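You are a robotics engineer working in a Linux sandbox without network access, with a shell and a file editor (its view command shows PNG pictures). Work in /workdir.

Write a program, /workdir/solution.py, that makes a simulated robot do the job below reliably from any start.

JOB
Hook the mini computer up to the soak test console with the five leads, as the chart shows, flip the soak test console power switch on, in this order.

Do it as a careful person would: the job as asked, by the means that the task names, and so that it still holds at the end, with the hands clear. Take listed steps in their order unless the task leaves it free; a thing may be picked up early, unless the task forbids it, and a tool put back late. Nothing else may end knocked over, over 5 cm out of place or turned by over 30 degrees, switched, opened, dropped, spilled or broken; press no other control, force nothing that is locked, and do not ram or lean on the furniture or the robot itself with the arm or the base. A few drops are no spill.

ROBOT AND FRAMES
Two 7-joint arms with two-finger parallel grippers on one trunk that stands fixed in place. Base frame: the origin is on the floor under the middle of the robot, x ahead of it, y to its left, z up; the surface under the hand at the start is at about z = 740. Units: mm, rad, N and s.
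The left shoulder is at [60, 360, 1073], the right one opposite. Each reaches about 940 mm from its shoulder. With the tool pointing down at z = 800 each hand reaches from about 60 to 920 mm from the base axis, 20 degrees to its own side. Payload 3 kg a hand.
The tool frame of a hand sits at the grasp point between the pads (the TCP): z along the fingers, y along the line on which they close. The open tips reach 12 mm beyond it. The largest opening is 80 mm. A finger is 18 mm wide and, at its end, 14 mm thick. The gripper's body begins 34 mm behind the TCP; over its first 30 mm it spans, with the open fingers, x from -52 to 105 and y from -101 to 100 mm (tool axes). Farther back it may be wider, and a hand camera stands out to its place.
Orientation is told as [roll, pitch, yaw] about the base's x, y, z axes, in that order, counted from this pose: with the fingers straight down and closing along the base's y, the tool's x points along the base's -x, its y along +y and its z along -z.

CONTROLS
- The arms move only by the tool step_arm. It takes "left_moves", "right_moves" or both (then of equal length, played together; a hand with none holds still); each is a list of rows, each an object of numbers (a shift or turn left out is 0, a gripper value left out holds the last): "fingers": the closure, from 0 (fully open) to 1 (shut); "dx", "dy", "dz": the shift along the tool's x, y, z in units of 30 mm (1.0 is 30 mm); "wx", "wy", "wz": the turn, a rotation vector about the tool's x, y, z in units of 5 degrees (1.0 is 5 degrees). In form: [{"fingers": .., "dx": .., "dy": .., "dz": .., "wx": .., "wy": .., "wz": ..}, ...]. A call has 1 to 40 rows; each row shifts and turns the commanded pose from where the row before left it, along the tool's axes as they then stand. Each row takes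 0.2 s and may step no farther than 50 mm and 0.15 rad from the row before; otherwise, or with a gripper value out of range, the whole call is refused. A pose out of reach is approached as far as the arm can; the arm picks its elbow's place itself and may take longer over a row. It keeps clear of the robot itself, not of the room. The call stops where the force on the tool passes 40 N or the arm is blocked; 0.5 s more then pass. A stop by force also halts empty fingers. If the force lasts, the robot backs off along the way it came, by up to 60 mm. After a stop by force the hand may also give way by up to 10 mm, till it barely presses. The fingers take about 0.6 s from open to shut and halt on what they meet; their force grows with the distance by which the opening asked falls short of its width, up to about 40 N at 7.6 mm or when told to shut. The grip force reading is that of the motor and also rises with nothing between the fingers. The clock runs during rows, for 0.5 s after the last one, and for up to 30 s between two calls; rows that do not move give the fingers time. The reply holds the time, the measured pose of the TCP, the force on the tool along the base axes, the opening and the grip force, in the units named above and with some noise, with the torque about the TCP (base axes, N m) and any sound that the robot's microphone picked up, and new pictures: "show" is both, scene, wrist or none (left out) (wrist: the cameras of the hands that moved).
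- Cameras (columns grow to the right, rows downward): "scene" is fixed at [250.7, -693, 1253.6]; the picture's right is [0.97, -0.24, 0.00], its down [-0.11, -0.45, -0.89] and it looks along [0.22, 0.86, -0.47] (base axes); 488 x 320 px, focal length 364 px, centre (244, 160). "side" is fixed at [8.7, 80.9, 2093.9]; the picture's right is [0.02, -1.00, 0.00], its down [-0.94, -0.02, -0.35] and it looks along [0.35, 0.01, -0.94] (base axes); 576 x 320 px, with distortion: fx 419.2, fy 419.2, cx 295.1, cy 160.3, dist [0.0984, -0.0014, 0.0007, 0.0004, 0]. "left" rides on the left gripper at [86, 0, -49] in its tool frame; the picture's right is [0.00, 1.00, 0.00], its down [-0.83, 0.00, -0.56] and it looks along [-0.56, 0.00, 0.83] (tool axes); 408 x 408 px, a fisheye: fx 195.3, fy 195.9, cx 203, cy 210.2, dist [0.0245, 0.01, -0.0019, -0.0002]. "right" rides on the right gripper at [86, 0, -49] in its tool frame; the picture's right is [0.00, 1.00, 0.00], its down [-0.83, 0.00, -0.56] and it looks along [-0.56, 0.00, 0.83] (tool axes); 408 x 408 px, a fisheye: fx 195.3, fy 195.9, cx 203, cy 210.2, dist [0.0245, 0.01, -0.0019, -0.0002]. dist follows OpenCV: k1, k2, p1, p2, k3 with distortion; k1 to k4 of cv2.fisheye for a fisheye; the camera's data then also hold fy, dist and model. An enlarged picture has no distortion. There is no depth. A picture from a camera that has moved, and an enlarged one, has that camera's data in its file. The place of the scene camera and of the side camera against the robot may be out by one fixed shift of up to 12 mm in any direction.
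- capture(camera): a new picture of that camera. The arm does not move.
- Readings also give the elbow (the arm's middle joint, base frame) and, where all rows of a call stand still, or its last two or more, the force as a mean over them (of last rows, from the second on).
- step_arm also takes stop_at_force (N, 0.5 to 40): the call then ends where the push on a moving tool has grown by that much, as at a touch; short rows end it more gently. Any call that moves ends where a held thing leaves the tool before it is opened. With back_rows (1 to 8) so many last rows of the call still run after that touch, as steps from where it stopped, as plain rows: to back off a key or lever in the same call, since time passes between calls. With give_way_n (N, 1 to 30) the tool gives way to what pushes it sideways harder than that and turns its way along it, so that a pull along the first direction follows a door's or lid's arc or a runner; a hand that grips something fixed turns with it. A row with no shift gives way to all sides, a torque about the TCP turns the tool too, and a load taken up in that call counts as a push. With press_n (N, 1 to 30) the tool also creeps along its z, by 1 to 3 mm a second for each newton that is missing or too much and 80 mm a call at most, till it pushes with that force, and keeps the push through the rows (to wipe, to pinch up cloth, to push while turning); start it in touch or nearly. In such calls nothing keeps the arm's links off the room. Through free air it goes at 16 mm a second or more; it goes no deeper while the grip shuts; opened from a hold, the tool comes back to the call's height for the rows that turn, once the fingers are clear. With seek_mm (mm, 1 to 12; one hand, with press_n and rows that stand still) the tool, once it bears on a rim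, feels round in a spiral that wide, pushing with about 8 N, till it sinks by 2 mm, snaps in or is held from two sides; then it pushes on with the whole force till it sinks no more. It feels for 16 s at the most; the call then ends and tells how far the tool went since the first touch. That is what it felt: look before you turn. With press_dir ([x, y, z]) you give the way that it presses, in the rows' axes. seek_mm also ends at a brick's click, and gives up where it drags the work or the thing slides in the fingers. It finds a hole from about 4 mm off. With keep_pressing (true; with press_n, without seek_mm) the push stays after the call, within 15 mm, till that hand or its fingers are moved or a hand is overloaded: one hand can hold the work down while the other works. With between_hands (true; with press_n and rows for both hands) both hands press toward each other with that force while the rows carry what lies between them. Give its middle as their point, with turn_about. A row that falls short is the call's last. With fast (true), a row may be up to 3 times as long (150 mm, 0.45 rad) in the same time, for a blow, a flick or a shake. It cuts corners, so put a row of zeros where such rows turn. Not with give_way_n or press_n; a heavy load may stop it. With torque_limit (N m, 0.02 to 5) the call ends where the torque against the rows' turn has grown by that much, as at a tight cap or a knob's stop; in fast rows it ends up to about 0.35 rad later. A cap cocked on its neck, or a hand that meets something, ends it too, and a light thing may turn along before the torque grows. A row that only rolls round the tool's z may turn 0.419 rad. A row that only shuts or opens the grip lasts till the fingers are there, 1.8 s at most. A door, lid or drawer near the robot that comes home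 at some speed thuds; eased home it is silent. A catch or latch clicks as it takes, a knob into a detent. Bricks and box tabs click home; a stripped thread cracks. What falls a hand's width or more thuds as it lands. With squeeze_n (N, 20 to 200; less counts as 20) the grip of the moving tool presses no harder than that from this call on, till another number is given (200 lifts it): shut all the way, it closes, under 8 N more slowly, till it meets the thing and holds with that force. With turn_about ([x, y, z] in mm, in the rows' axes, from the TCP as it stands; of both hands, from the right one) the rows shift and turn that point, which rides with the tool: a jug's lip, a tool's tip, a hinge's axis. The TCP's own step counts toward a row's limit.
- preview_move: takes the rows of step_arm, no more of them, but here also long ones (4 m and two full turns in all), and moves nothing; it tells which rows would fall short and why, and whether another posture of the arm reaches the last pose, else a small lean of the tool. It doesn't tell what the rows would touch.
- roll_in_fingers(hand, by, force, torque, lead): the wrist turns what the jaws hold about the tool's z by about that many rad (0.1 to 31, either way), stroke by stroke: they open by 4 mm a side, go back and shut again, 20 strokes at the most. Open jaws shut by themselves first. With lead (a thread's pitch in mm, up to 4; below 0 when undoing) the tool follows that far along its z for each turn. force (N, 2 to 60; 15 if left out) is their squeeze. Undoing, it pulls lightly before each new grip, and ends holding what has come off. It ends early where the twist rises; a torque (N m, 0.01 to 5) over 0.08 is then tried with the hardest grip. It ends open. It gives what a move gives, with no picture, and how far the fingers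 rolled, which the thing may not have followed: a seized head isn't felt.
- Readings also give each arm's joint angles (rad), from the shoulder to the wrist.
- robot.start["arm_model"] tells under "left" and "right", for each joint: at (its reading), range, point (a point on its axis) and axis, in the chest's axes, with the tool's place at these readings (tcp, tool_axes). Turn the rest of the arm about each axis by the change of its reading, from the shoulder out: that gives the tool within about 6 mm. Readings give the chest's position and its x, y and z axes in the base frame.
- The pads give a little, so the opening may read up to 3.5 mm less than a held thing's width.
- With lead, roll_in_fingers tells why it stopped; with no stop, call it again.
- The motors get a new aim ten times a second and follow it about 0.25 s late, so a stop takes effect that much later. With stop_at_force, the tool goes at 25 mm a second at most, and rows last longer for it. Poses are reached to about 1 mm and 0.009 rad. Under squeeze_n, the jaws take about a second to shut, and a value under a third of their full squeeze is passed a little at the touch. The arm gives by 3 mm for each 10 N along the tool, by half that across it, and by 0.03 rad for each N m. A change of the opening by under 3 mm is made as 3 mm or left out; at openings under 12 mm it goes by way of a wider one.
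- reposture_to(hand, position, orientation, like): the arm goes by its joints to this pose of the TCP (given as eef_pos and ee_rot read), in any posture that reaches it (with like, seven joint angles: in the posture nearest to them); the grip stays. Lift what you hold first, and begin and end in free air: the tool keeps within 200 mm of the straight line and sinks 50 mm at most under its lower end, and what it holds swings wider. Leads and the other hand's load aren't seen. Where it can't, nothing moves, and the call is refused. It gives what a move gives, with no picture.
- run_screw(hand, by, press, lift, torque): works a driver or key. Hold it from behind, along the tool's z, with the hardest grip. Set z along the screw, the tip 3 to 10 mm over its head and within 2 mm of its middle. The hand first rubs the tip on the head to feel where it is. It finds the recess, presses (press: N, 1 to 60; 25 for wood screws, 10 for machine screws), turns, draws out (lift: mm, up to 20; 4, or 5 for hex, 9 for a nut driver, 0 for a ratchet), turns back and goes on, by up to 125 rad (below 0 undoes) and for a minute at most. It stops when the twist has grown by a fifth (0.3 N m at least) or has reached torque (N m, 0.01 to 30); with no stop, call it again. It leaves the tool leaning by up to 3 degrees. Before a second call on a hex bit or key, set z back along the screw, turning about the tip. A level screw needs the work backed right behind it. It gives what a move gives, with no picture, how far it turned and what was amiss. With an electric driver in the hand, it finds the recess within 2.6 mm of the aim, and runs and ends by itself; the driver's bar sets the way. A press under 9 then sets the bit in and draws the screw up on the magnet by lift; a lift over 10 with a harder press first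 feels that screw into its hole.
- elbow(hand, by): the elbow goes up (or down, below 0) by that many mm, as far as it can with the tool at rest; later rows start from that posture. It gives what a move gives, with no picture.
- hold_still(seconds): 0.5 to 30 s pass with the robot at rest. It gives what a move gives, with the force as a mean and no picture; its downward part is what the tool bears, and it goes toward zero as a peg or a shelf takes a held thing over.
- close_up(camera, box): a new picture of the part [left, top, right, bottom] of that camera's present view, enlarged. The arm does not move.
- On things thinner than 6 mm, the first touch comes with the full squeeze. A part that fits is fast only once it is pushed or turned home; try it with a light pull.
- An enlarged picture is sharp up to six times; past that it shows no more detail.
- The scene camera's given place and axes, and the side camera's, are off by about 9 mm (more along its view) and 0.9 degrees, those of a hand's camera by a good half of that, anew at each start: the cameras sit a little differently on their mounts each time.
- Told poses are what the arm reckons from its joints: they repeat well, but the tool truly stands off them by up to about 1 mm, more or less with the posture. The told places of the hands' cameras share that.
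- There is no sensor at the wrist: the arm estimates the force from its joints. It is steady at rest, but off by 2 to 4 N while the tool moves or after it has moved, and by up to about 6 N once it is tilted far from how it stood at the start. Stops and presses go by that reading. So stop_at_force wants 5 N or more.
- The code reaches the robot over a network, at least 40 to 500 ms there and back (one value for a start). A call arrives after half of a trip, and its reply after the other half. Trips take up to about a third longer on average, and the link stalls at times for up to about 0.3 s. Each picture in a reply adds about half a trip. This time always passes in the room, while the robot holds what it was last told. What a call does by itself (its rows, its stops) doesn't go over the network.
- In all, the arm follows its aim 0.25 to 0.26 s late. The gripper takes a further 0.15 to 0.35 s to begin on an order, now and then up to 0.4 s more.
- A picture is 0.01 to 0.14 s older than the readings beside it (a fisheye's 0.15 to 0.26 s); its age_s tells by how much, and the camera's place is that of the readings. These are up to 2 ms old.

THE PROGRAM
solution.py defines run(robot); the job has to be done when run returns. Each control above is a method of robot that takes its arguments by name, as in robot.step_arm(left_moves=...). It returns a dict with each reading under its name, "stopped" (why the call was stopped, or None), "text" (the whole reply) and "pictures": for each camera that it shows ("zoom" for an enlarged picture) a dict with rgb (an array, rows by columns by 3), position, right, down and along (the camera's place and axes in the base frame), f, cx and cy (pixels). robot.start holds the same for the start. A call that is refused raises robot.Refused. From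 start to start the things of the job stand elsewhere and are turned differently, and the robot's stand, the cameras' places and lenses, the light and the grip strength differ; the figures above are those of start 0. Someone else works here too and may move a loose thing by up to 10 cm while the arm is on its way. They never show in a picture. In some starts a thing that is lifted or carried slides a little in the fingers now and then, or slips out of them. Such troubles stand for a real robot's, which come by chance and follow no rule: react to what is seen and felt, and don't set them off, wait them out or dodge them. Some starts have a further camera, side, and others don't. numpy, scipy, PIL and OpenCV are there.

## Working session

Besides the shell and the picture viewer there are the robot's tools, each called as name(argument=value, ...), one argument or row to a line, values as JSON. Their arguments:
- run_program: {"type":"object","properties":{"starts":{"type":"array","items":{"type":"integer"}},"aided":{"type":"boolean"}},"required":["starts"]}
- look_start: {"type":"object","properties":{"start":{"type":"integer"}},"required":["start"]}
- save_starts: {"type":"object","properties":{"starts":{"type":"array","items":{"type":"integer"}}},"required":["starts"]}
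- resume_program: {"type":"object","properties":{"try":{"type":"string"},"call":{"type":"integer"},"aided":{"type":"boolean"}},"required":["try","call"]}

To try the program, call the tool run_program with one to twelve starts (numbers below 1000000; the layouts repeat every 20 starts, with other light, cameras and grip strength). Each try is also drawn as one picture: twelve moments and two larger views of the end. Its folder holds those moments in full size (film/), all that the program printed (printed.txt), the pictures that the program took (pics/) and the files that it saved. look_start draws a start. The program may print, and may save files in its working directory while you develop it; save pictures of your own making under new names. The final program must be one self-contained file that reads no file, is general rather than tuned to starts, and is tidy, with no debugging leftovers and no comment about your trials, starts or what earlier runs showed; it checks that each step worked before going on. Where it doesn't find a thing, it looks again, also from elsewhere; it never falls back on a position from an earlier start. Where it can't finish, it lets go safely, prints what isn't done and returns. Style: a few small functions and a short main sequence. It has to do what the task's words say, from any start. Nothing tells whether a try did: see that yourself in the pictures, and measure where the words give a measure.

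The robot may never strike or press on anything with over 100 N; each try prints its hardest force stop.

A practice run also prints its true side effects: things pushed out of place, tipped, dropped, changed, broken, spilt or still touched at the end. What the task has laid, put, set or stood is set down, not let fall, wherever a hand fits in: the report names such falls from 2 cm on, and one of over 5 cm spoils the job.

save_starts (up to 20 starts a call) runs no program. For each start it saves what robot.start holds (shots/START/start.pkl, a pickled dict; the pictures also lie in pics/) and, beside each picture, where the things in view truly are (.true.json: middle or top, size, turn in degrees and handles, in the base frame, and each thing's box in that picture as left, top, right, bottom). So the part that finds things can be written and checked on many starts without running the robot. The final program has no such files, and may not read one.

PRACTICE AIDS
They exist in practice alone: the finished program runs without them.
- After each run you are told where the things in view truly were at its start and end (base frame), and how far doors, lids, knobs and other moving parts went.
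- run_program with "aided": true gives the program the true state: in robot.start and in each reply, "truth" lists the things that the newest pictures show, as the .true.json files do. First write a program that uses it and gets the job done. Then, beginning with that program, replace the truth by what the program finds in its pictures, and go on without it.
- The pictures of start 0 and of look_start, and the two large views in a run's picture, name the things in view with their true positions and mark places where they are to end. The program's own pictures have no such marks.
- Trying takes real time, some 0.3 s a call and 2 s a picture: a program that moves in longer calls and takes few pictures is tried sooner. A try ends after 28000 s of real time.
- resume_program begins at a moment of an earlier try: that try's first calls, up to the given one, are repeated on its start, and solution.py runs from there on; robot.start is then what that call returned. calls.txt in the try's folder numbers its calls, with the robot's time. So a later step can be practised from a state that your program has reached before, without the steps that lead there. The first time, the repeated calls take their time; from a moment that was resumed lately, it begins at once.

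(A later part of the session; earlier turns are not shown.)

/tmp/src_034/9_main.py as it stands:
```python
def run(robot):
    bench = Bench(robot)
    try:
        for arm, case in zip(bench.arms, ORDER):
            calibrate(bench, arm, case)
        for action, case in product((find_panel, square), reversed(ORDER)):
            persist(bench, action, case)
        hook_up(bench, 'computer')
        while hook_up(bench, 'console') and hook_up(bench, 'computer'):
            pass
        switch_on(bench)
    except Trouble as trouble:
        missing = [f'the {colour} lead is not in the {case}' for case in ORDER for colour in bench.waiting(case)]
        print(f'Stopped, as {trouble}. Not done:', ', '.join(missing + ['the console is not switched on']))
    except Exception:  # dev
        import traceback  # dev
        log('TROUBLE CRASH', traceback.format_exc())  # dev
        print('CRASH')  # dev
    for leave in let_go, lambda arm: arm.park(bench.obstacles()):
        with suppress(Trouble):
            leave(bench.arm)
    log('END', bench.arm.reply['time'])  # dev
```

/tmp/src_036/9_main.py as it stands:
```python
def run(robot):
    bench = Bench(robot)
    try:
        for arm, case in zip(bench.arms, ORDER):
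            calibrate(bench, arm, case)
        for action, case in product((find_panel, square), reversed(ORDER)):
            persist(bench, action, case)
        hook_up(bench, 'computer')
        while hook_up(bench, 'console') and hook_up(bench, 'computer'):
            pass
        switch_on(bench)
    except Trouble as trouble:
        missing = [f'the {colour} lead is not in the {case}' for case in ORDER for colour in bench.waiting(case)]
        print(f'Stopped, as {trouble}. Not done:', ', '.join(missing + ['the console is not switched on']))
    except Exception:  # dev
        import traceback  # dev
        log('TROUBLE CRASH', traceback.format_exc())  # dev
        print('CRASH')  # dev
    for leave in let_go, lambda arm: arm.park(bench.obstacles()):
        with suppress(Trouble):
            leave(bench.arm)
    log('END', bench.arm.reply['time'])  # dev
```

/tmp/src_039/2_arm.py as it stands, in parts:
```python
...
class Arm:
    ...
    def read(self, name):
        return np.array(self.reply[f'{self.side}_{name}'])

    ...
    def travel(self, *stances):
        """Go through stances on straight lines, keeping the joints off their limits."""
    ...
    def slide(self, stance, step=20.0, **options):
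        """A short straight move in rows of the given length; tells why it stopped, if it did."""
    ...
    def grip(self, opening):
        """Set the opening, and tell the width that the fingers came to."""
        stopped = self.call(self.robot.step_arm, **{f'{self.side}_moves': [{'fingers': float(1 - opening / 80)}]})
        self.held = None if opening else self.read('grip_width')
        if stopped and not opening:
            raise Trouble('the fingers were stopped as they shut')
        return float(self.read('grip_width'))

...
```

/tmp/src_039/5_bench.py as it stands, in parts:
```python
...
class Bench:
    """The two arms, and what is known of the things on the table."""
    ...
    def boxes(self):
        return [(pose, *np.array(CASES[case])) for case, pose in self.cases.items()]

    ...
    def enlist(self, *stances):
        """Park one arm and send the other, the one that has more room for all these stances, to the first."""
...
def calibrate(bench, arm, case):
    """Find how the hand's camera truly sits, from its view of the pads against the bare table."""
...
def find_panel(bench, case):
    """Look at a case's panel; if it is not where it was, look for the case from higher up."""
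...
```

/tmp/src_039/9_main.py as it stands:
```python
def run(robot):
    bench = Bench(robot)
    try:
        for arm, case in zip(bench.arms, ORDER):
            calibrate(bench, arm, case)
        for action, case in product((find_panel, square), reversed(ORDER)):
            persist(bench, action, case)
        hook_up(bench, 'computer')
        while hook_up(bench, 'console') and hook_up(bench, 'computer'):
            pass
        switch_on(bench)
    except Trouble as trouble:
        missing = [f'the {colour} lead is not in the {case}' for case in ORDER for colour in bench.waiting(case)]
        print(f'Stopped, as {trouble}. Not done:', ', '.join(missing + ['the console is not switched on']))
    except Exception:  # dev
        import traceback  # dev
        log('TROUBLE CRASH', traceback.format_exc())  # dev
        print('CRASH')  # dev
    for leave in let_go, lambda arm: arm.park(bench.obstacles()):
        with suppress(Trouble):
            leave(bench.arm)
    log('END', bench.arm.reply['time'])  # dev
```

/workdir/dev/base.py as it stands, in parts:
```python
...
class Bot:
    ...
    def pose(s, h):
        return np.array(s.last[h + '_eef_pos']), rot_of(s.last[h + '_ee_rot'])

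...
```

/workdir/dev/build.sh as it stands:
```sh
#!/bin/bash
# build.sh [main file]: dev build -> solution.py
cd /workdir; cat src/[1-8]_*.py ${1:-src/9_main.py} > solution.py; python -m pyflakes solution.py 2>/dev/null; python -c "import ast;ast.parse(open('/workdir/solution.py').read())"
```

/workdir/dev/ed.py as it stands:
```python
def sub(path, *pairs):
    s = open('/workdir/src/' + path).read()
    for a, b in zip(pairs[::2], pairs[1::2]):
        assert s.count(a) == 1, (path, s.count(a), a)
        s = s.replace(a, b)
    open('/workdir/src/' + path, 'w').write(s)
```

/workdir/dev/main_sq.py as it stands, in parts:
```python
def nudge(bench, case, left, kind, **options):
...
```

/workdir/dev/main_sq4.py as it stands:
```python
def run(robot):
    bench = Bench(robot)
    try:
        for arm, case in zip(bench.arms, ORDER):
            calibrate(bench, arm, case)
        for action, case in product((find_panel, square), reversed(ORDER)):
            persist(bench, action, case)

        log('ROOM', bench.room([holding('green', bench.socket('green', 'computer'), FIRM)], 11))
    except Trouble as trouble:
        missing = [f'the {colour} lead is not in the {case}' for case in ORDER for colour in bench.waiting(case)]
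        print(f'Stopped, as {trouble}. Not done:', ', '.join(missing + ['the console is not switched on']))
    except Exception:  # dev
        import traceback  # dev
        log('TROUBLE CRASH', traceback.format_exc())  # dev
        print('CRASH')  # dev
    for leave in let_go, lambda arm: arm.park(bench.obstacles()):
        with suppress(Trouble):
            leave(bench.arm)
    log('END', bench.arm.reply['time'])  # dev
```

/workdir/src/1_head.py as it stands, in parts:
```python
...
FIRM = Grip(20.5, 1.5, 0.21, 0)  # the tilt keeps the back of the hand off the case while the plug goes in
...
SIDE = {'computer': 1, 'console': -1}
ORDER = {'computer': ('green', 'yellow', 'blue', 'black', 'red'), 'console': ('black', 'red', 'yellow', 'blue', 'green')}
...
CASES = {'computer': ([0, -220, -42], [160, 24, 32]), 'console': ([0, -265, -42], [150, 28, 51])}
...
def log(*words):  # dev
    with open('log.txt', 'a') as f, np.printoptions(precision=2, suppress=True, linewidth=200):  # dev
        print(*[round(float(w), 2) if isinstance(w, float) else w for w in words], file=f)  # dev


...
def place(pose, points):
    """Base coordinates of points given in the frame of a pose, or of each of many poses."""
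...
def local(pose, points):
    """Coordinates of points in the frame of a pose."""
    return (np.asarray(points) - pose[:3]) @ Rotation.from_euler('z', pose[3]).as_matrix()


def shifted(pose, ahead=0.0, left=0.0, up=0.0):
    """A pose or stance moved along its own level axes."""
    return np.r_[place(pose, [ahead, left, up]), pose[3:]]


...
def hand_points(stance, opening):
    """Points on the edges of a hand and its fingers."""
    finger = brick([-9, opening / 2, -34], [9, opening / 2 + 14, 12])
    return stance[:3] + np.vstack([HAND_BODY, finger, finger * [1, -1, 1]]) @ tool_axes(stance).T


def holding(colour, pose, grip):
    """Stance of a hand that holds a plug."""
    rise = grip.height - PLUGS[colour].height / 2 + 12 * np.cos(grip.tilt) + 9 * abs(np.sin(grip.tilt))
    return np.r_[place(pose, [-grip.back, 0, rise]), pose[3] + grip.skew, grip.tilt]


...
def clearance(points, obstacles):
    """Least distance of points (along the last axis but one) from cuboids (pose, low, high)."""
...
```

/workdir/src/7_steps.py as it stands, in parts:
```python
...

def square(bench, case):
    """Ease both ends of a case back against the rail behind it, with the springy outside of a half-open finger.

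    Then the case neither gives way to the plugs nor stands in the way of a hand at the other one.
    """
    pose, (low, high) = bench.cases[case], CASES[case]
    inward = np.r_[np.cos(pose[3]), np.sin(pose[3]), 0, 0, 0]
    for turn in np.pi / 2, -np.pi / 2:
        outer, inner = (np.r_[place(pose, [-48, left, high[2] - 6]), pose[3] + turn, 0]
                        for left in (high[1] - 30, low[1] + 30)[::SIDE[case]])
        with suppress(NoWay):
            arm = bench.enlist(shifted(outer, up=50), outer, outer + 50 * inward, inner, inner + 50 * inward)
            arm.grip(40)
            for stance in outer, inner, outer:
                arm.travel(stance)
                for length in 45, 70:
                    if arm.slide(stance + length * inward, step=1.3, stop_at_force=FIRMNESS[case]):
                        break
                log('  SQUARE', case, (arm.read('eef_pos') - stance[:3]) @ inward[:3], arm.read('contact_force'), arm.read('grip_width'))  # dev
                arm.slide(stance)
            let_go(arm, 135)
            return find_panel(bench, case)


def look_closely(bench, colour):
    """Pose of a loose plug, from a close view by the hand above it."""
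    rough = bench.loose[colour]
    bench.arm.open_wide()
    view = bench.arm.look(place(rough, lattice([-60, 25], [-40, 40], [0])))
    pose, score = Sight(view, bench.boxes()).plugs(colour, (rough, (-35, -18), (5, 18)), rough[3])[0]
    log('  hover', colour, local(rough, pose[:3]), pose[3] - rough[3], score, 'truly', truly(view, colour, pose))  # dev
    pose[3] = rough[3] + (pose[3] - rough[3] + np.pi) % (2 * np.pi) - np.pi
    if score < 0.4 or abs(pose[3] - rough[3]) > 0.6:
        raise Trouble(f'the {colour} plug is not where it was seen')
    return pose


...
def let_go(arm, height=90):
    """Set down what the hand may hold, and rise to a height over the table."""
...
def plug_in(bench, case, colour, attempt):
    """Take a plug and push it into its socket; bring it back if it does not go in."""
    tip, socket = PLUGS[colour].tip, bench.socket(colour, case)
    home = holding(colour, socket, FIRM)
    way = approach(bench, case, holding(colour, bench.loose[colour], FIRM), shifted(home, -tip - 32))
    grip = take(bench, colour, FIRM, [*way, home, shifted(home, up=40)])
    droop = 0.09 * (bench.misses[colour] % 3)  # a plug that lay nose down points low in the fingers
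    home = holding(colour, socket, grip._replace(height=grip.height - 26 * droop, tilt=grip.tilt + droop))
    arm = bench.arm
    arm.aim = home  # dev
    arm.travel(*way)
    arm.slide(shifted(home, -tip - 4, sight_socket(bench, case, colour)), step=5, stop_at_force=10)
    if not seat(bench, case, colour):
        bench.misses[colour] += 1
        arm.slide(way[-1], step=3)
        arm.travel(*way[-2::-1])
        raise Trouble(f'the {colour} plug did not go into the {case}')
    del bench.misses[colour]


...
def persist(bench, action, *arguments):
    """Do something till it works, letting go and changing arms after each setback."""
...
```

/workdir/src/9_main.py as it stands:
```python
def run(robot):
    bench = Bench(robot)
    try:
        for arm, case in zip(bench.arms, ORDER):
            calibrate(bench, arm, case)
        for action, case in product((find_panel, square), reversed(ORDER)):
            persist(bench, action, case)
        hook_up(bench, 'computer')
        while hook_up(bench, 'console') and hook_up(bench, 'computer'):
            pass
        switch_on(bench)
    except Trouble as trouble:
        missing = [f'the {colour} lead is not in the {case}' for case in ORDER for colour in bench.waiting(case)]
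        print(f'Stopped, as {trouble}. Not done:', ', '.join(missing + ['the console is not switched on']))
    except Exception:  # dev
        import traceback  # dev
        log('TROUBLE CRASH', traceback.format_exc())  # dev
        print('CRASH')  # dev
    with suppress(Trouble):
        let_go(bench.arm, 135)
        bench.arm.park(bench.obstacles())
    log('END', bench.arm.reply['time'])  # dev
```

```bash
cd /workdir; python - <<'E'
s=open('src/7_steps.py').read()
a=s.index('def square(bench, case):'); b=s.index('def look_closely(')
new='''def square(bench, case):
    """Ease both ends of a case back against the rail behind it, with the springy outside of a half-open finger.

    Then the case neither gives way to the plugs nor stands in the way of a hand at the other one.
    """
    pose, (low, high) = bench.cases[case], CASES[case]
    ends = [(high[1] - 45, 0.45), (low[1] + 45, -0.45)][::SIDE[case]]  # each swings about the other's rear corner
    for turn in np.pi / 2, -np.pi / 2:
        outer, inner = ([np.r_[place(pose, [way - 48, left + slant * way, high[2] - 6]), pose[3] + turn, 0]
                         for way in (0, 40, 65)] for left, slant in ends)
        with suppress(NoWay):
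            arm = bench.enlist(shifted(outer[0], up=50), *outer, *inner)
            for start, *goals in outer, inner, outer:
                arm.grip(40)
                arm.travel(start)
                any(arm.slide(goal, step=1.3, stop_at_force=32) for goal in goals)
                log('  SQUARE', case, local(pose, arm.read('eef_pos'))[0] + 48, arm.read('contact_force'), arm.read('grip_width'), (arm.reply['stopped'] or '')[25:100])  # dev
                arm.slide(start)
            let_go(arm, 135)
            return find_panel(bench, case)


'''
open('src/7_steps.py','w').write(s[:a]+new+s[b:])
s=open('src/1_head.py').read()
s=''.join(l for l in s.splitlines(True) if not l.startswith('FIRMNESS'))
open('src/1_head.py','w').write(s)
E
bash dev/build.sh dev/main_sq4.py
```

```text
(no output)
```

run_program(
  starts=[101,102,118],
  aided=true,
)

```text
start 101: the program ran to its end; ended at 177 s after 81 calls; force stops 2, the hardest at 43 N; side effects: none; picture: runs/044_start101/film.png
truly, at the start (base frame, mm): red power lead middle [384.0, 24.0, 742.0]; red power plug middle [430.0, 257.0, 746.0], turned -11.0 degrees; red power plug middle [338.0, -210.0, 746.0], turned 169.0 degrees; black video lead middle [477.0, 165.0, 742.0]; black video plug middle [488.0, 403.0, 745.0], turned -2.0 degrees; black video plug middle [467.0, -74.0, 745.0], turned 178.0 degrees; blue usb lead middle [329.0, 202.0, 742.0]; blue usb plug middle [345.0, 439.0, 745.0], turned -4.0 degrees; blue usb plug middle [314.0, -35.0, 745.0], turned 176.0 degrees; yellow network lead middle [442.0, 87.0, 742.0]; yellow network plug middle [438.0, 325.0, 746.0], turned 1.0 degrees; yellow network plug middle [447.0, -152.0, 746.0], turned -179.0 degrees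; green sound lead middle [373.0, 170.0, 742.0]; green sound plug middle [386.0, 409.0, 745.0], turned -3.0 degrees; green sound plug middle [354.0, -68.0, 745.0], turned 173.0 degrees; soak test console power switch middle [566.0, -127.0, 839.0], turned to -0.0 degrees (shut 0.0, open 26.0)
truly, at the end (base frame, mm): red power lead middle [384.0, 24.0, 742.0]; red power plug middle [430.0, 257.0, 746.0], turned -11.0 degrees; red power plug middle [338.0, -210.0, 746.0], turned 169.0 degrees; black video lead middle [477.0, 165.0, 742.0]; black video plug middle [488.0, 403.0, 745.0], turned -2.0 degrees; black video plug middle [467.0, -74.0, 745.0], turned 178.0 degrees; blue usb lead middle [329.0, 202.0, 742.0]; blue usb plug middle [345.0, 439.0, 745.0], turned -4.0 degrees; blue usb plug middle [314.0, -35.0, 745.0], turned 176.0 degrees; yellow network lead middle [442.0, 87.0, 742.0]; yellow network plug middle [438.0, 325.0, 746.0], turned 1.0 degrees; yellow network plug middle [447.0, -152.0, 746.0], turned -179.0 degrees; green sound lead middle [373.0, 170.0, 742.0]; green sound plug middle [386.0, 409.0, 745.0], turned -3.0 degrees; green sound plug middle [354.0, -68.0, 745.0], turned 173.0 degrees; soak test console power switch middle [583.0, -125.0, 839.0], turned to -0.0 degrees (shut 0.0, open 26.0)
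truly, parts that move: soak test console power switch turns from 0 (shut) to 26 (open) degrees: -0 at the start, -0 to -0 on the way, -0 at the end

start 102: the program ran to its end; ended at 138 s after 79 calls; force stops 1, the hardest at 40 N; side effects: none; picture: runs/044_start102/film.png
truly, at the start (base frame, mm): red power lead middle [371.0, 54.0, 742.0]; red power plug middle [368.0, 291.0, 746.0], turned 1.0 degrees; red power plug middle [374.0, -184.0, 746.0], turned -179.0 degrees; black video lead middle [434.0, 51.0, 743.0]; black video plug middle [431.0, 288.0, 745.0], turned 0.0 degrees; black video plug middle [461.0, -184.0, 746.0], turned -167.0 degrees; blue usb lead middle [282.0, 12.0, 743.0]; blue usb plug middle [296.0, 248.0, 749.0], turned -5.0 degrees; blue usb plug middle [280.0, -226.0, 745.0], turned 180.0 degrees; yellow network lead middle [424.0, -37.0, 744.0]; yellow network plug middle [404.0, 198.0, 747.0], turned 4.0 degrees; yellow network plug middle [442.0, -272.0, 746.0], turned -175.0 degrees; green sound lead middle [301.0, 146.0, 742.0]; green sound plug middle [297.0, 384.0, 745.0], turned 0.0 degrees; green sound plug middle [302.0, -91.0, 745.0], turned -180.0 degrees; soak test console power switch middle [520.0, -177.0, 839.0], turned to -0.0 degrees (shut 0.0, open 26.0)
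truly, at the end (base frame, mm): red power lead middle [371.0, 54.0, 742.0]; red power plug middle [368.0, 291.0, 746.0], turned 1.0 degrees; red power plug middle [374.0, -184.0, 746.0], turned -179.0 degrees; black video lead middle [434.0, 51.0, 743.0]; black video plug middle [431.0, 288.0, 745.0], turned 0.0 degrees; black video plug middle [461.0, -184.0, 746.0], turned -167.0 degrees; blue usb lead middle [282.0, 12.0, 743.0]; blue usb plug middle [296.0, 248.0, 749.0], turned -5.0 degrees; blue usb plug middle [280.0, -226.0, 745.0], turned 180.0 degrees; yellow network lead middle [424.0, -37.0, 744.0]; yellow network plug middle [404.0, 198.0, 747.0], turned 4.0 degrees; yellow network plug middle [442.0, -272.0, 746.0], turned -175.0 degrees; green sound lead middle [301.0, 146.0, 742.0]; green sound plug middle [297.0, 384.0, 745.0], turned 0.0 degrees; green sound plug middle [302.0, -91.0, 745.0], turned -180.0 degrees; soak test console power switch middle [529.0, -180.0, 839.0], turned to -0.0 degrees (shut 0.0, open 26.0)
truly, parts that move: soak test console power switch turns from 0 (shut) to 26 (open) degrees: -0 at the start, -0 to -0 on the way, -0 at the end

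start 118: the program ran to its end; ended at 125 s after 72 calls; force stops 1, the hardest at 40 N; side effects: none; picture: runs/044_start118/film.png
truly, at the start (base frame, mm): red power lead middle [407.0, 61.0, 743.0]; red power plug middle [351.0, 287.0, 753.0], turned 26.0 degrees; red power plug middle [423.0, -176.0, 746.0], turned -177.0 degrees; black video lead middle [489.0, 155.0, 742.0]; black video plug middle [496.0, 393.0, 745.0], turned -2.0 degrees; black video plug middle [481.0, -84.0, 745.0], turned 177.0 degrees; blue usb lead middle [332.0, 83.0, 742.0]; blue usb plug middle [345.0, 320.0, 745.0], turned -3.0 degrees; blue usb plug middle [320.0, -154.0, 745.0], turned 177.0 degrees; yellow network lead middle [461.0, 63.0, 742.0]; yellow network plug middle [465.0, 301.0, 746.0], turned -2.0 degrees; yellow network plug middle [460.0, -176.0, 746.0], turned 179.0 degrees; green sound lead middle [391.0, 215.0, 742.0]; green sound plug middle [432.0, 450.0, 745.0], turned -10.0 degrees; green sound plug middle [350.0, -21.0, 745.0], turned 170.0 degrees; soak test console power switch middle [573.0, -120.0, 839.0], turned to -0.0 degrees (shut 0.0, open 26.0)
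truly, at the end (base frame, mm): red power lead middle [407.0, 61.0, 743.0]; red power plug middle [351.0, 287.0, 753.0], turned 26.0 degrees; red power plug middle [423.0, -176.0, 746.0], turned -177.0 degrees; black video lead middle [489.0, 155.0, 742.0]; black video plug middle [496.0, 393.0, 745.0], turned -2.0 degrees; black video plug middle [481.0, -84.0, 745.0], turned 177.0 degrees; blue usb lead middle [332.0, 83.0, 742.0]; blue usb plug middle [345.0, 320.0, 745.0], turned -3.0 degrees; blue usb plug middle [320.0, -154.0, 745.0], turned 177.0 degrees; yellow network lead middle [461.0, 63.0, 742.0]; yellow network plug middle [465.0, 301.0, 746.0], turned -2.0 degrees; yellow network plug middle [460.0, -176.0, 746.0], turned 179.0 degrees; green sound lead middle [391.0, 215.0, 742.0]; green sound plug middle [432.0, 450.0, 745.0], turned -10.0 degrees; green sound plug middle [350.0, -21.0, 745.0], turned 170.0 degrees; soak test console power switch middle [583.0, -114.0, 839.0], turned to -0.0 degrees (shut 0.0, open 26.0)
truly, parts that move: soak test console power switch turns from 0 (shut) to 26 (open) degrees: -0 at the start, -0 to -0 on the way, -0 at the end
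```

```bash
cd /workdir; for d in runs/044*; do echo $d; grep -E "SQUARE|PANEL|TROUBLE|ROOM" $d/log.txt | cut -c1-130; done
```

```text
runs/044_start101
PANEL console [523.37  75.13 782.     0.04] moved [-12.63  -4.87   0.  ] 0.5836744 left
PANEL computer [514.59 342.7  782.     0.14] moved [ 2.81 10.14  0.  ] 0.56940436 left
  SQUARE console 28.33 [-6.6  0.9  3.1] 39.0 nd): the force on the tool passed its limit at 43 N (the readings are from 
  SQUARE console 39.68 [-8.5  0.4  1.2] 39.4 and): the force on the tool passed its limit at 42 N (the readings are from
  SQUARE console 29.95 [-7.   1.4  3.7] 39.7 and): the force on the tool changed by as much as was asked; the commanded 
PANEL console [546.58  79.38 782.     0.01] moved [23.35  3.32  0.  ] 0.5944357 left
  SQUARE computer 47.65 [-9.1  0.1  5.3] 38.9 and): the force on the tool changed by as much as was asked; the commanded 
  SQUARE computer 21.32 [-6.5 -0.1  4.2] 39.2 and): the force on the tool changed by as much as was asked; the commanded 
  SQUARE computer 47.6 [-8.5 -2.5  5. ] 38.9 and): the force on the tool changed by as much as was asked; the commanded 
PANEL computer [545.79 359.17 782.     0.01] moved [33.24 11.82  0.  ] 0.5725101 left
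ROOM 4.33
runs/044_start102
PANEL console [475.55  25.24 782.     0.04] moved [-4.45  6.24  0.  ] 0.4814674 left
PANEL computer [487.24 302.79 782.     0.  ] moved [-3.02 10.21  0.  ] 0.41443008 left
  SQUARE console 26.83 [-5.8  3.3  0.9] 39.6 and): the force on the tool changed by as much as was asked; the commanded 
  SQUARE console 18.21 [-3.5  0.9 -0.2] 39.9 and): the force on the tool passed its limit at 40 N (the readings are from
  SQUARE console 26.92 [-5.7  2.9  3.6] 39.0 and): the force on the tool changed by as much as was asked; the commanded 
PANEL console [478.01  20.49 782.     0.07] moved [ 2.28 -4.84  0.  ] 0.4792826 left
  SQUARE computer 24.86 [-9.7  1.6  5.6] 38.4 and): the force on the tool changed by as much as was asked; the commanded 
  SQUARE computer 25.73 [-7.3  1.1  1.9] 38.7 and): the force on the tool changed by as much as was asked; the commanded 
  SQUARE computer 25.96 [-10.1  -0.8   6. ] 38.4 and): the force on the tool changed by as much as was asked; the commanded 
PANEL computer [496.28 302.68 782.    -0.  ] moved [ 9.04 -0.11  0.  ] 0.40275314 left
ROOM -3.76
runs/044_start118
PANEL console [526.77  85.63 782.     0.06] moved [-7.23  7.63  0.  ] 0.7160304 left
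PANEL computer [549.87 374.12 782.    -0.  ] moved [ 3.62 -0.21  0.  ] 0.6760257 left
  SQUARE console 19.4 [-7.   4.2  1.1] 38.9 and): the force on the tool changed by as much as was asked; the commanded 
  SQUARE console 35.8 [-5.3  2.  -0.3] 39.4 nd): the force on the tool passed its limit at 40 N (the readings are from 
  SQUARE console 21.19 [-4.9  0.6  3.6] 39.6 and): the force on the tool changed by as much as was asked; the commanded 
PANEL console [549.63  93.8  782.    -0.  ] moved [23.33  6.72  0.  ] 0.71296835 left
  SQUARE computer 12.89 [-5.2 -1.4  2.7] 38.9 and): the force on the tool changed by as much as was asked; the commanded 
  SQUARE computer 14.15 [-7.9  0.9  2.1] 38.7 and): the force on the tool changed by as much as was asked; the commanded 
  SQUARE computer 13.19 [-8.3 -3.   4.8] 38.7 and): the force on the tool changed by as much as was asked; the commanded 
PANEL computer [550.96 373.82 782.    -0.  ] moved [ 1.1 -0.3  0. ] 0.6798542 left
ROOM 6.81
```

```bash
cd /workdir; cat > dev/main_sq8.py <<'E'

def watch(bench, case):
    pose, (low, high) = bench.cases[case], CASES[case]
    ends = [(high[1] - 45, 0.45), (low[1] + 45, -0.45)][::SIDE[case]]
    turn = np.pi / 2
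    outer, inner = ([np.r_[place(pose, [way - 48, left + slant * way, high[2] - 6]), pose[3] + turn, 0]
                     for way in (0, 40, 65)] for left, slant in ends)
    arm = bench.enlist(shifted(outer[0], up=50), *outer, *inner)
    for start, goal, _ in outer, inner:
        arm.grip(40)
        arm.travel(start)
        for way in range(10, 50, 2):
            s = arm.slide(start + (goal - start) * way / 40, step=1.3)
            log('  STEPPED', way, local(pose, arm.read('eef_pos')) - local(pose, start[:3]), arm.read('contact_force'), arm.read('torque'), arm.read('grip_width'), bool(s))
            if s or np.linalg.norm(arm.read('contact_force')) > 35: break
        arm.slide(start)
    let_go(arm, 135)
    return find_panel(bench, case)


def run(robot):
    bench = Bench(robot)
    for arm, case in zip(bench.arms, ORDER):
        calibrate(bench, arm, case)
    for action in find_panel, watch:
        persist(bench, action, 'console')
E
bash dev/build.sh dev/main_sq8.py
```

```text
(no output)
```

run_program(
  starts=[102],
  aided=true,
)

```text
start 102: the program ran to its end; ended at 93 s after 73 calls; force stops 1, the hardest at 40 N; side effects: none; picture: runs/045_start102/film.png
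truly, at the start (base frame, mm): red power lead middle [371.0, 54.0, 742.0]; red power plug middle [368.0, 291.0, 746.0], turned 1.0 degrees; red power plug middle [374.0, -184.0, 746.0], turned -179.0 degrees; black video lead middle [434.0, 51.0, 743.0]; black video plug middle [431.0, 288.0, 745.0], turned 0.0 degrees; black video plug middle [461.0, -184.0, 746.0], turned -167.0 degrees; blue usb lead middle [282.0, 12.0, 743.0]; blue usb plug middle [296.0, 248.0, 749.0], turned -5.0 degrees; blue usb plug middle [280.0, -226.0, 745.0], turned 180.0 degrees; yellow network lead middle [424.0, -37.0, 744.0]; yellow network plug middle [404.0, 198.0, 747.0], turned 4.0 degrees; yellow network plug middle [442.0, -272.0, 746.0], turned -175.0 degrees; green sound lead middle [301.0, 146.0, 742.0]; green sound plug middle [297.0, 384.0, 745.0], turned 0.0 degrees; green sound plug middle [302.0, -91.0, 745.0], turned -180.0 degrees; soak test console power switch middle [520.0, -177.0, 839.0], turned to -0.0 degrees (shut 0.0, open 26.0)
truly, at the end (base frame, mm): red power lead middle [371.0, 54.0, 742.0]; red power plug middle [368.0, 291.0, 746.0], turned 1.0 degrees; red power plug middle [374.0, -184.0, 746.0], turned -179.0 degrees; black video lead middle [434.0, 51.0, 743.0]; black video plug middle [431.0, 288.0, 745.0], turned 0.0 degrees; black video plug middle [461.0, -184.0, 746.0], turned -167.0 degrees; blue usb lead middle [282.0, 12.0, 743.0]; blue usb plug middle [296.0, 248.0, 749.0], turned -5.0 degrees; blue usb plug middle [280.0, -226.0, 745.0], turned 180.0 degrees; yellow network lead middle [424.0, -37.0, 744.0]; yellow network plug middle [404.0, 198.0, 747.0], turned 4.0 degrees; yellow network plug middle [442.0, -272.0, 746.0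], turned -175.0 degrees; green sound lead middle [301.0, 146.0, 742.0]; green sound plug middle [297.0, 384.0, 745.0], turned 0.0 degrees; green sound plug middle [302.0, -91.0, 745.0], turned -180.0 degrees; soak test console power switch middle [531.0, -176.0, 839.0], turned to -0.0 degrees (shut 0.0, open 26.0)
truly, parts that move: soak test console power switch turns from 0 (shut) to 26 (open) degrees: -0 at the start, -0 to -0 on the way, -0 at the end
```

```bash
cd /workdir; for d in runs/045*; do echo $d; grep -E "STEPPED|PANEL|TROUBLE|ROOM" $d/log.txt | cut -c1-130; done
```

```text
runs/045_start102
PANEL console [475.62  25.25 782.     0.03] moved [-4.38  6.25  0.  ] 0.47453356 left
  STEPPED 10 [ 9.82 -4.15 -0.2 ] [-0.9 -1.   0.2] [0.03 0.01 0.13] 40.2 False
  STEPPED 12 [11.5  -4.91  0.2 ] [-1.7 -0.5  0.8] [ 0.04 -0.07 -0.01] 40.2 False
  STEPPED 14 [13.56 -6.08  0.3 ] [-1.3  0.5  0.3] [-0.16 -0.22 -0.08] 40.2 False
  STEPPED 16 [15.23 -6.84  0.1 ] [-1.7  0.5  0.4] [-0.22 -0.29  0.04] 40.2 False
  STEPPED 18 [16.88 -8.2   1.4 ] [-5.   0.8  4.9] [-0.15 -0.46  0.11] 39.9 False
  STEPPED 20 [17.38 -8.32  1.7 ] [-9.7  3.3  4.4] [ 0.02 -0.26  0.2 ] 39.3 False
  STEPPED 22 [17.78 -8.33  1.5 ] [-13.1   6.3   6.4] [-0.01 -0.32  0.19] 38.7 False
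  STEPPED 24 [18.08 -8.44  1.5 ] [-17.5  11.4   8.7] [-0.11 -0.27  0.28] 38.1 False
  STEPPED 26 [ 20.08 -11.31   1.8 ] [-15.4   6.1   7.9] [-0.08 -0.35  0.41] 38.4 False
  STEPPED 28 [ 20.95 -12.04   1.8 ] [-17.8   8.9   9.5] [-0.12 -0.42  0.5 ] 37.8 False
  STEPPED 30 [ 22.81 -13.21   1.7 ] [-17.4   4.9   7.2] [ 0.03 -0.56  0.25] 38.1 False
  STEPPED 32 [ 24.37 -14.46   1.7 ] [-19.5   4.2  12.6] [ 0.27 -0.16  0.28] 38.1 False
  STEPPED 34 [ 26.42 -16.04   1.7 ] [-16.9   2.2   5.7] [-0.1  -0.44  0.24] 38.1 False
  STEPPED 36 [ 27.79 -16.89   1.6 ] [-18.    4.7   6.7] [-0.11 -0.22  0.27] 37.8 False
  STEPPED 38 [ 28.18 -17.1    1.6 ] [-23.3   7.4   7.9] [-0.1  -0.39  0.39] 36.9 False
  STEPPED 40 [ 28.18 -17.1    1.6 ] [-25.8   9.8   8.6] [-0.14 -0.41  0.5 ] 36.6 False
  STEPPED 42 [ 28.58 -17.21   1.6 ] [-31.1  15.2  10.2] [-0.23 -0.52  0.67] 36.0 False
  STEPPED 10 [9.91 4.38 0.  ] [-1.4 -0.8  0.6] [ 0.04 -0.18  0.03] 40.2 False
  STEPPED 12 [11.64  5.12 -0.2 ] [-1.3  0.5  0.2] [-0.08 -0.22 -0.02] 40.2 False
  STEPPED 14 [14.08  6.23  0.1 ] [-1.6 -0.3  0.5] [-0.14 -0.14  0.05] 40.2 False
  STEPPED 16 [14.51  7.12  0.6 ] [-4.4 -1.   2. ] [-0.1  -0.06  0.06] 39.9 False
  STEPPED 18 [16.32  7.45  1.5 ] [-5.1 -2.4  5.6] [ 0.03 -0.15  0.01] 39.6 False
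  STEPPED 20 [16.53  7.55  1.6 ] [-8.9 -3.3  7.2] [ 0.02 -0.18 -0.01] 39.3 False
  STEPPED 22 [16.83  7.54  1.6 ] [-12.2  -4.    7.3] [ 0.05 -0.2  -0.03] 38.7 False
  STEPPED 24 [17.13  7.73  1.5 ] [-17.3  -5.4   7.8] [ 0.03 -0.18 -0.08] 37.8 False
  STEPPED 26 [19.58  9.14  1.8 ] [-17.8  -3.4   6.6] [ 0.12 -0.45  0.06] 38.1 False
  STEPPED 28 [21.22 10.08  1.7 ] [-19.9  -2.    8.3] [ 0.01 -0.39  0.18] 37.8 False
  STEPPED 30 [23.35 11.11  1.6 ] [-18.2  -2.    7.8] [-0.05 -0.3   0.21] 37.8 False
  STEPPED 32 [24.69 11.96  1.7 ] [-18.7  -2.2   8.3] [ 0.   -0.23  0.1 ] 37.8 False
  STEPPED 34 [27.54 13.37  1.6 ] [-20.1   0.4   5.7] [-0.16 -0.54  0.26] 37.8 False
  STEPPED 36 [29.27 14.31  1.6 ] [-21.5   1.7   8.2] [ 0.03 -0.38 -0.05] 37.8 False
  STEPPED 38 [29.49 15.    1.9 ] [-6.1  1.5  0.9] [ 0.   -0.51 -0.04] 39.9 True
PANEL console [489.14  27.08 782.     0.02] moved [13.57  1.36  0.  ] 0.47858843 left
```

```bash
cd /workdir; python - <<'E'
import sys
sys.path.insert(0,'dev')
from ed import sub
s=open('src/7_steps.py').read()
a=s.index('def square(bench, case):'); b=s.index('def look_closely(')
new='''def nudge(arm, start, *goals):
    """Push toward some stances with the springy outside of a half-open finger and come back; tell how far it got."""
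    arm.grip(40)
    arm.travel(start)
    any(arm.slide(goal, step=1.3, stop_at_force=32) for goal in goals)
    reached = np.linalg.norm(arm.read('eef_pos') - start[:3])
    log('  SQUARE', reached, arm.read('contact_force'), arm.read('grip_width'), (arm.reply['stopped'] or '')[45:80])  # dev
    arm.slide(start)
    return reached


def square(bench, case):
    """Ease the ends of a case back in turn, till both stand against the rail behind it.

    Then the case neither gives way to the plugs nor stands in the way of a hand at the other one.
    """
    pose, (low, high) = bench.cases[case], CASES[case]
    ends = [(high[1] - 45, 0.45), (low[1] + 45, -0.45)][::SIDE[case]]  # each swings about the other's rear corner
    for turn in np.pi / 2, -np.pi / 2:
        outer, inner = ([np.r_[place(pose, [way - 48, left + slant * way, high[2] - 6]), pose[3] + turn, 0]
                         for way in (0, 40, 65)] for left, slant in ends)
        with suppress(NoWay):
            arm, reached = bench.enlist(shifted(outer[0], up=50), *outer, *inner), np.zeros(2)
            for _ in range(4):
                before, reached = reached, np.array([nudge(arm, *outer), nudge(arm, *inner)])
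                if (reached < before + 2.5).all():
                    break
            let_go(arm, 135)
            return find_panel(bench, case)


'''
open('src/7_steps.py','w').write(s[:a]+new+s[b:])
sub('7_steps.py',"""    home = holding(colour, socket, FIRM)
    way =""","""    home = holding(colour, socket, FIRM)
    if case == 'computer' and clearance(hand_points(home, 0), bench.boxes()) < 1:
        square(bench, 'console')
    way =""")
E
bash dev/build.sh; grep -n "SQUARE\|'Q'" dev/sm.py; cp -r src /tmp/src_046
```

```text
10:        elif w[0]=='STEP': out.append(('|' if w[3]=='console' and w[1]!='square' and not any('|' in o for o in out) else '')+{'square':'Q','shove':'V','push_on':'O'}.get(w[1],w[1][0].upper())+w[2][:3])
```

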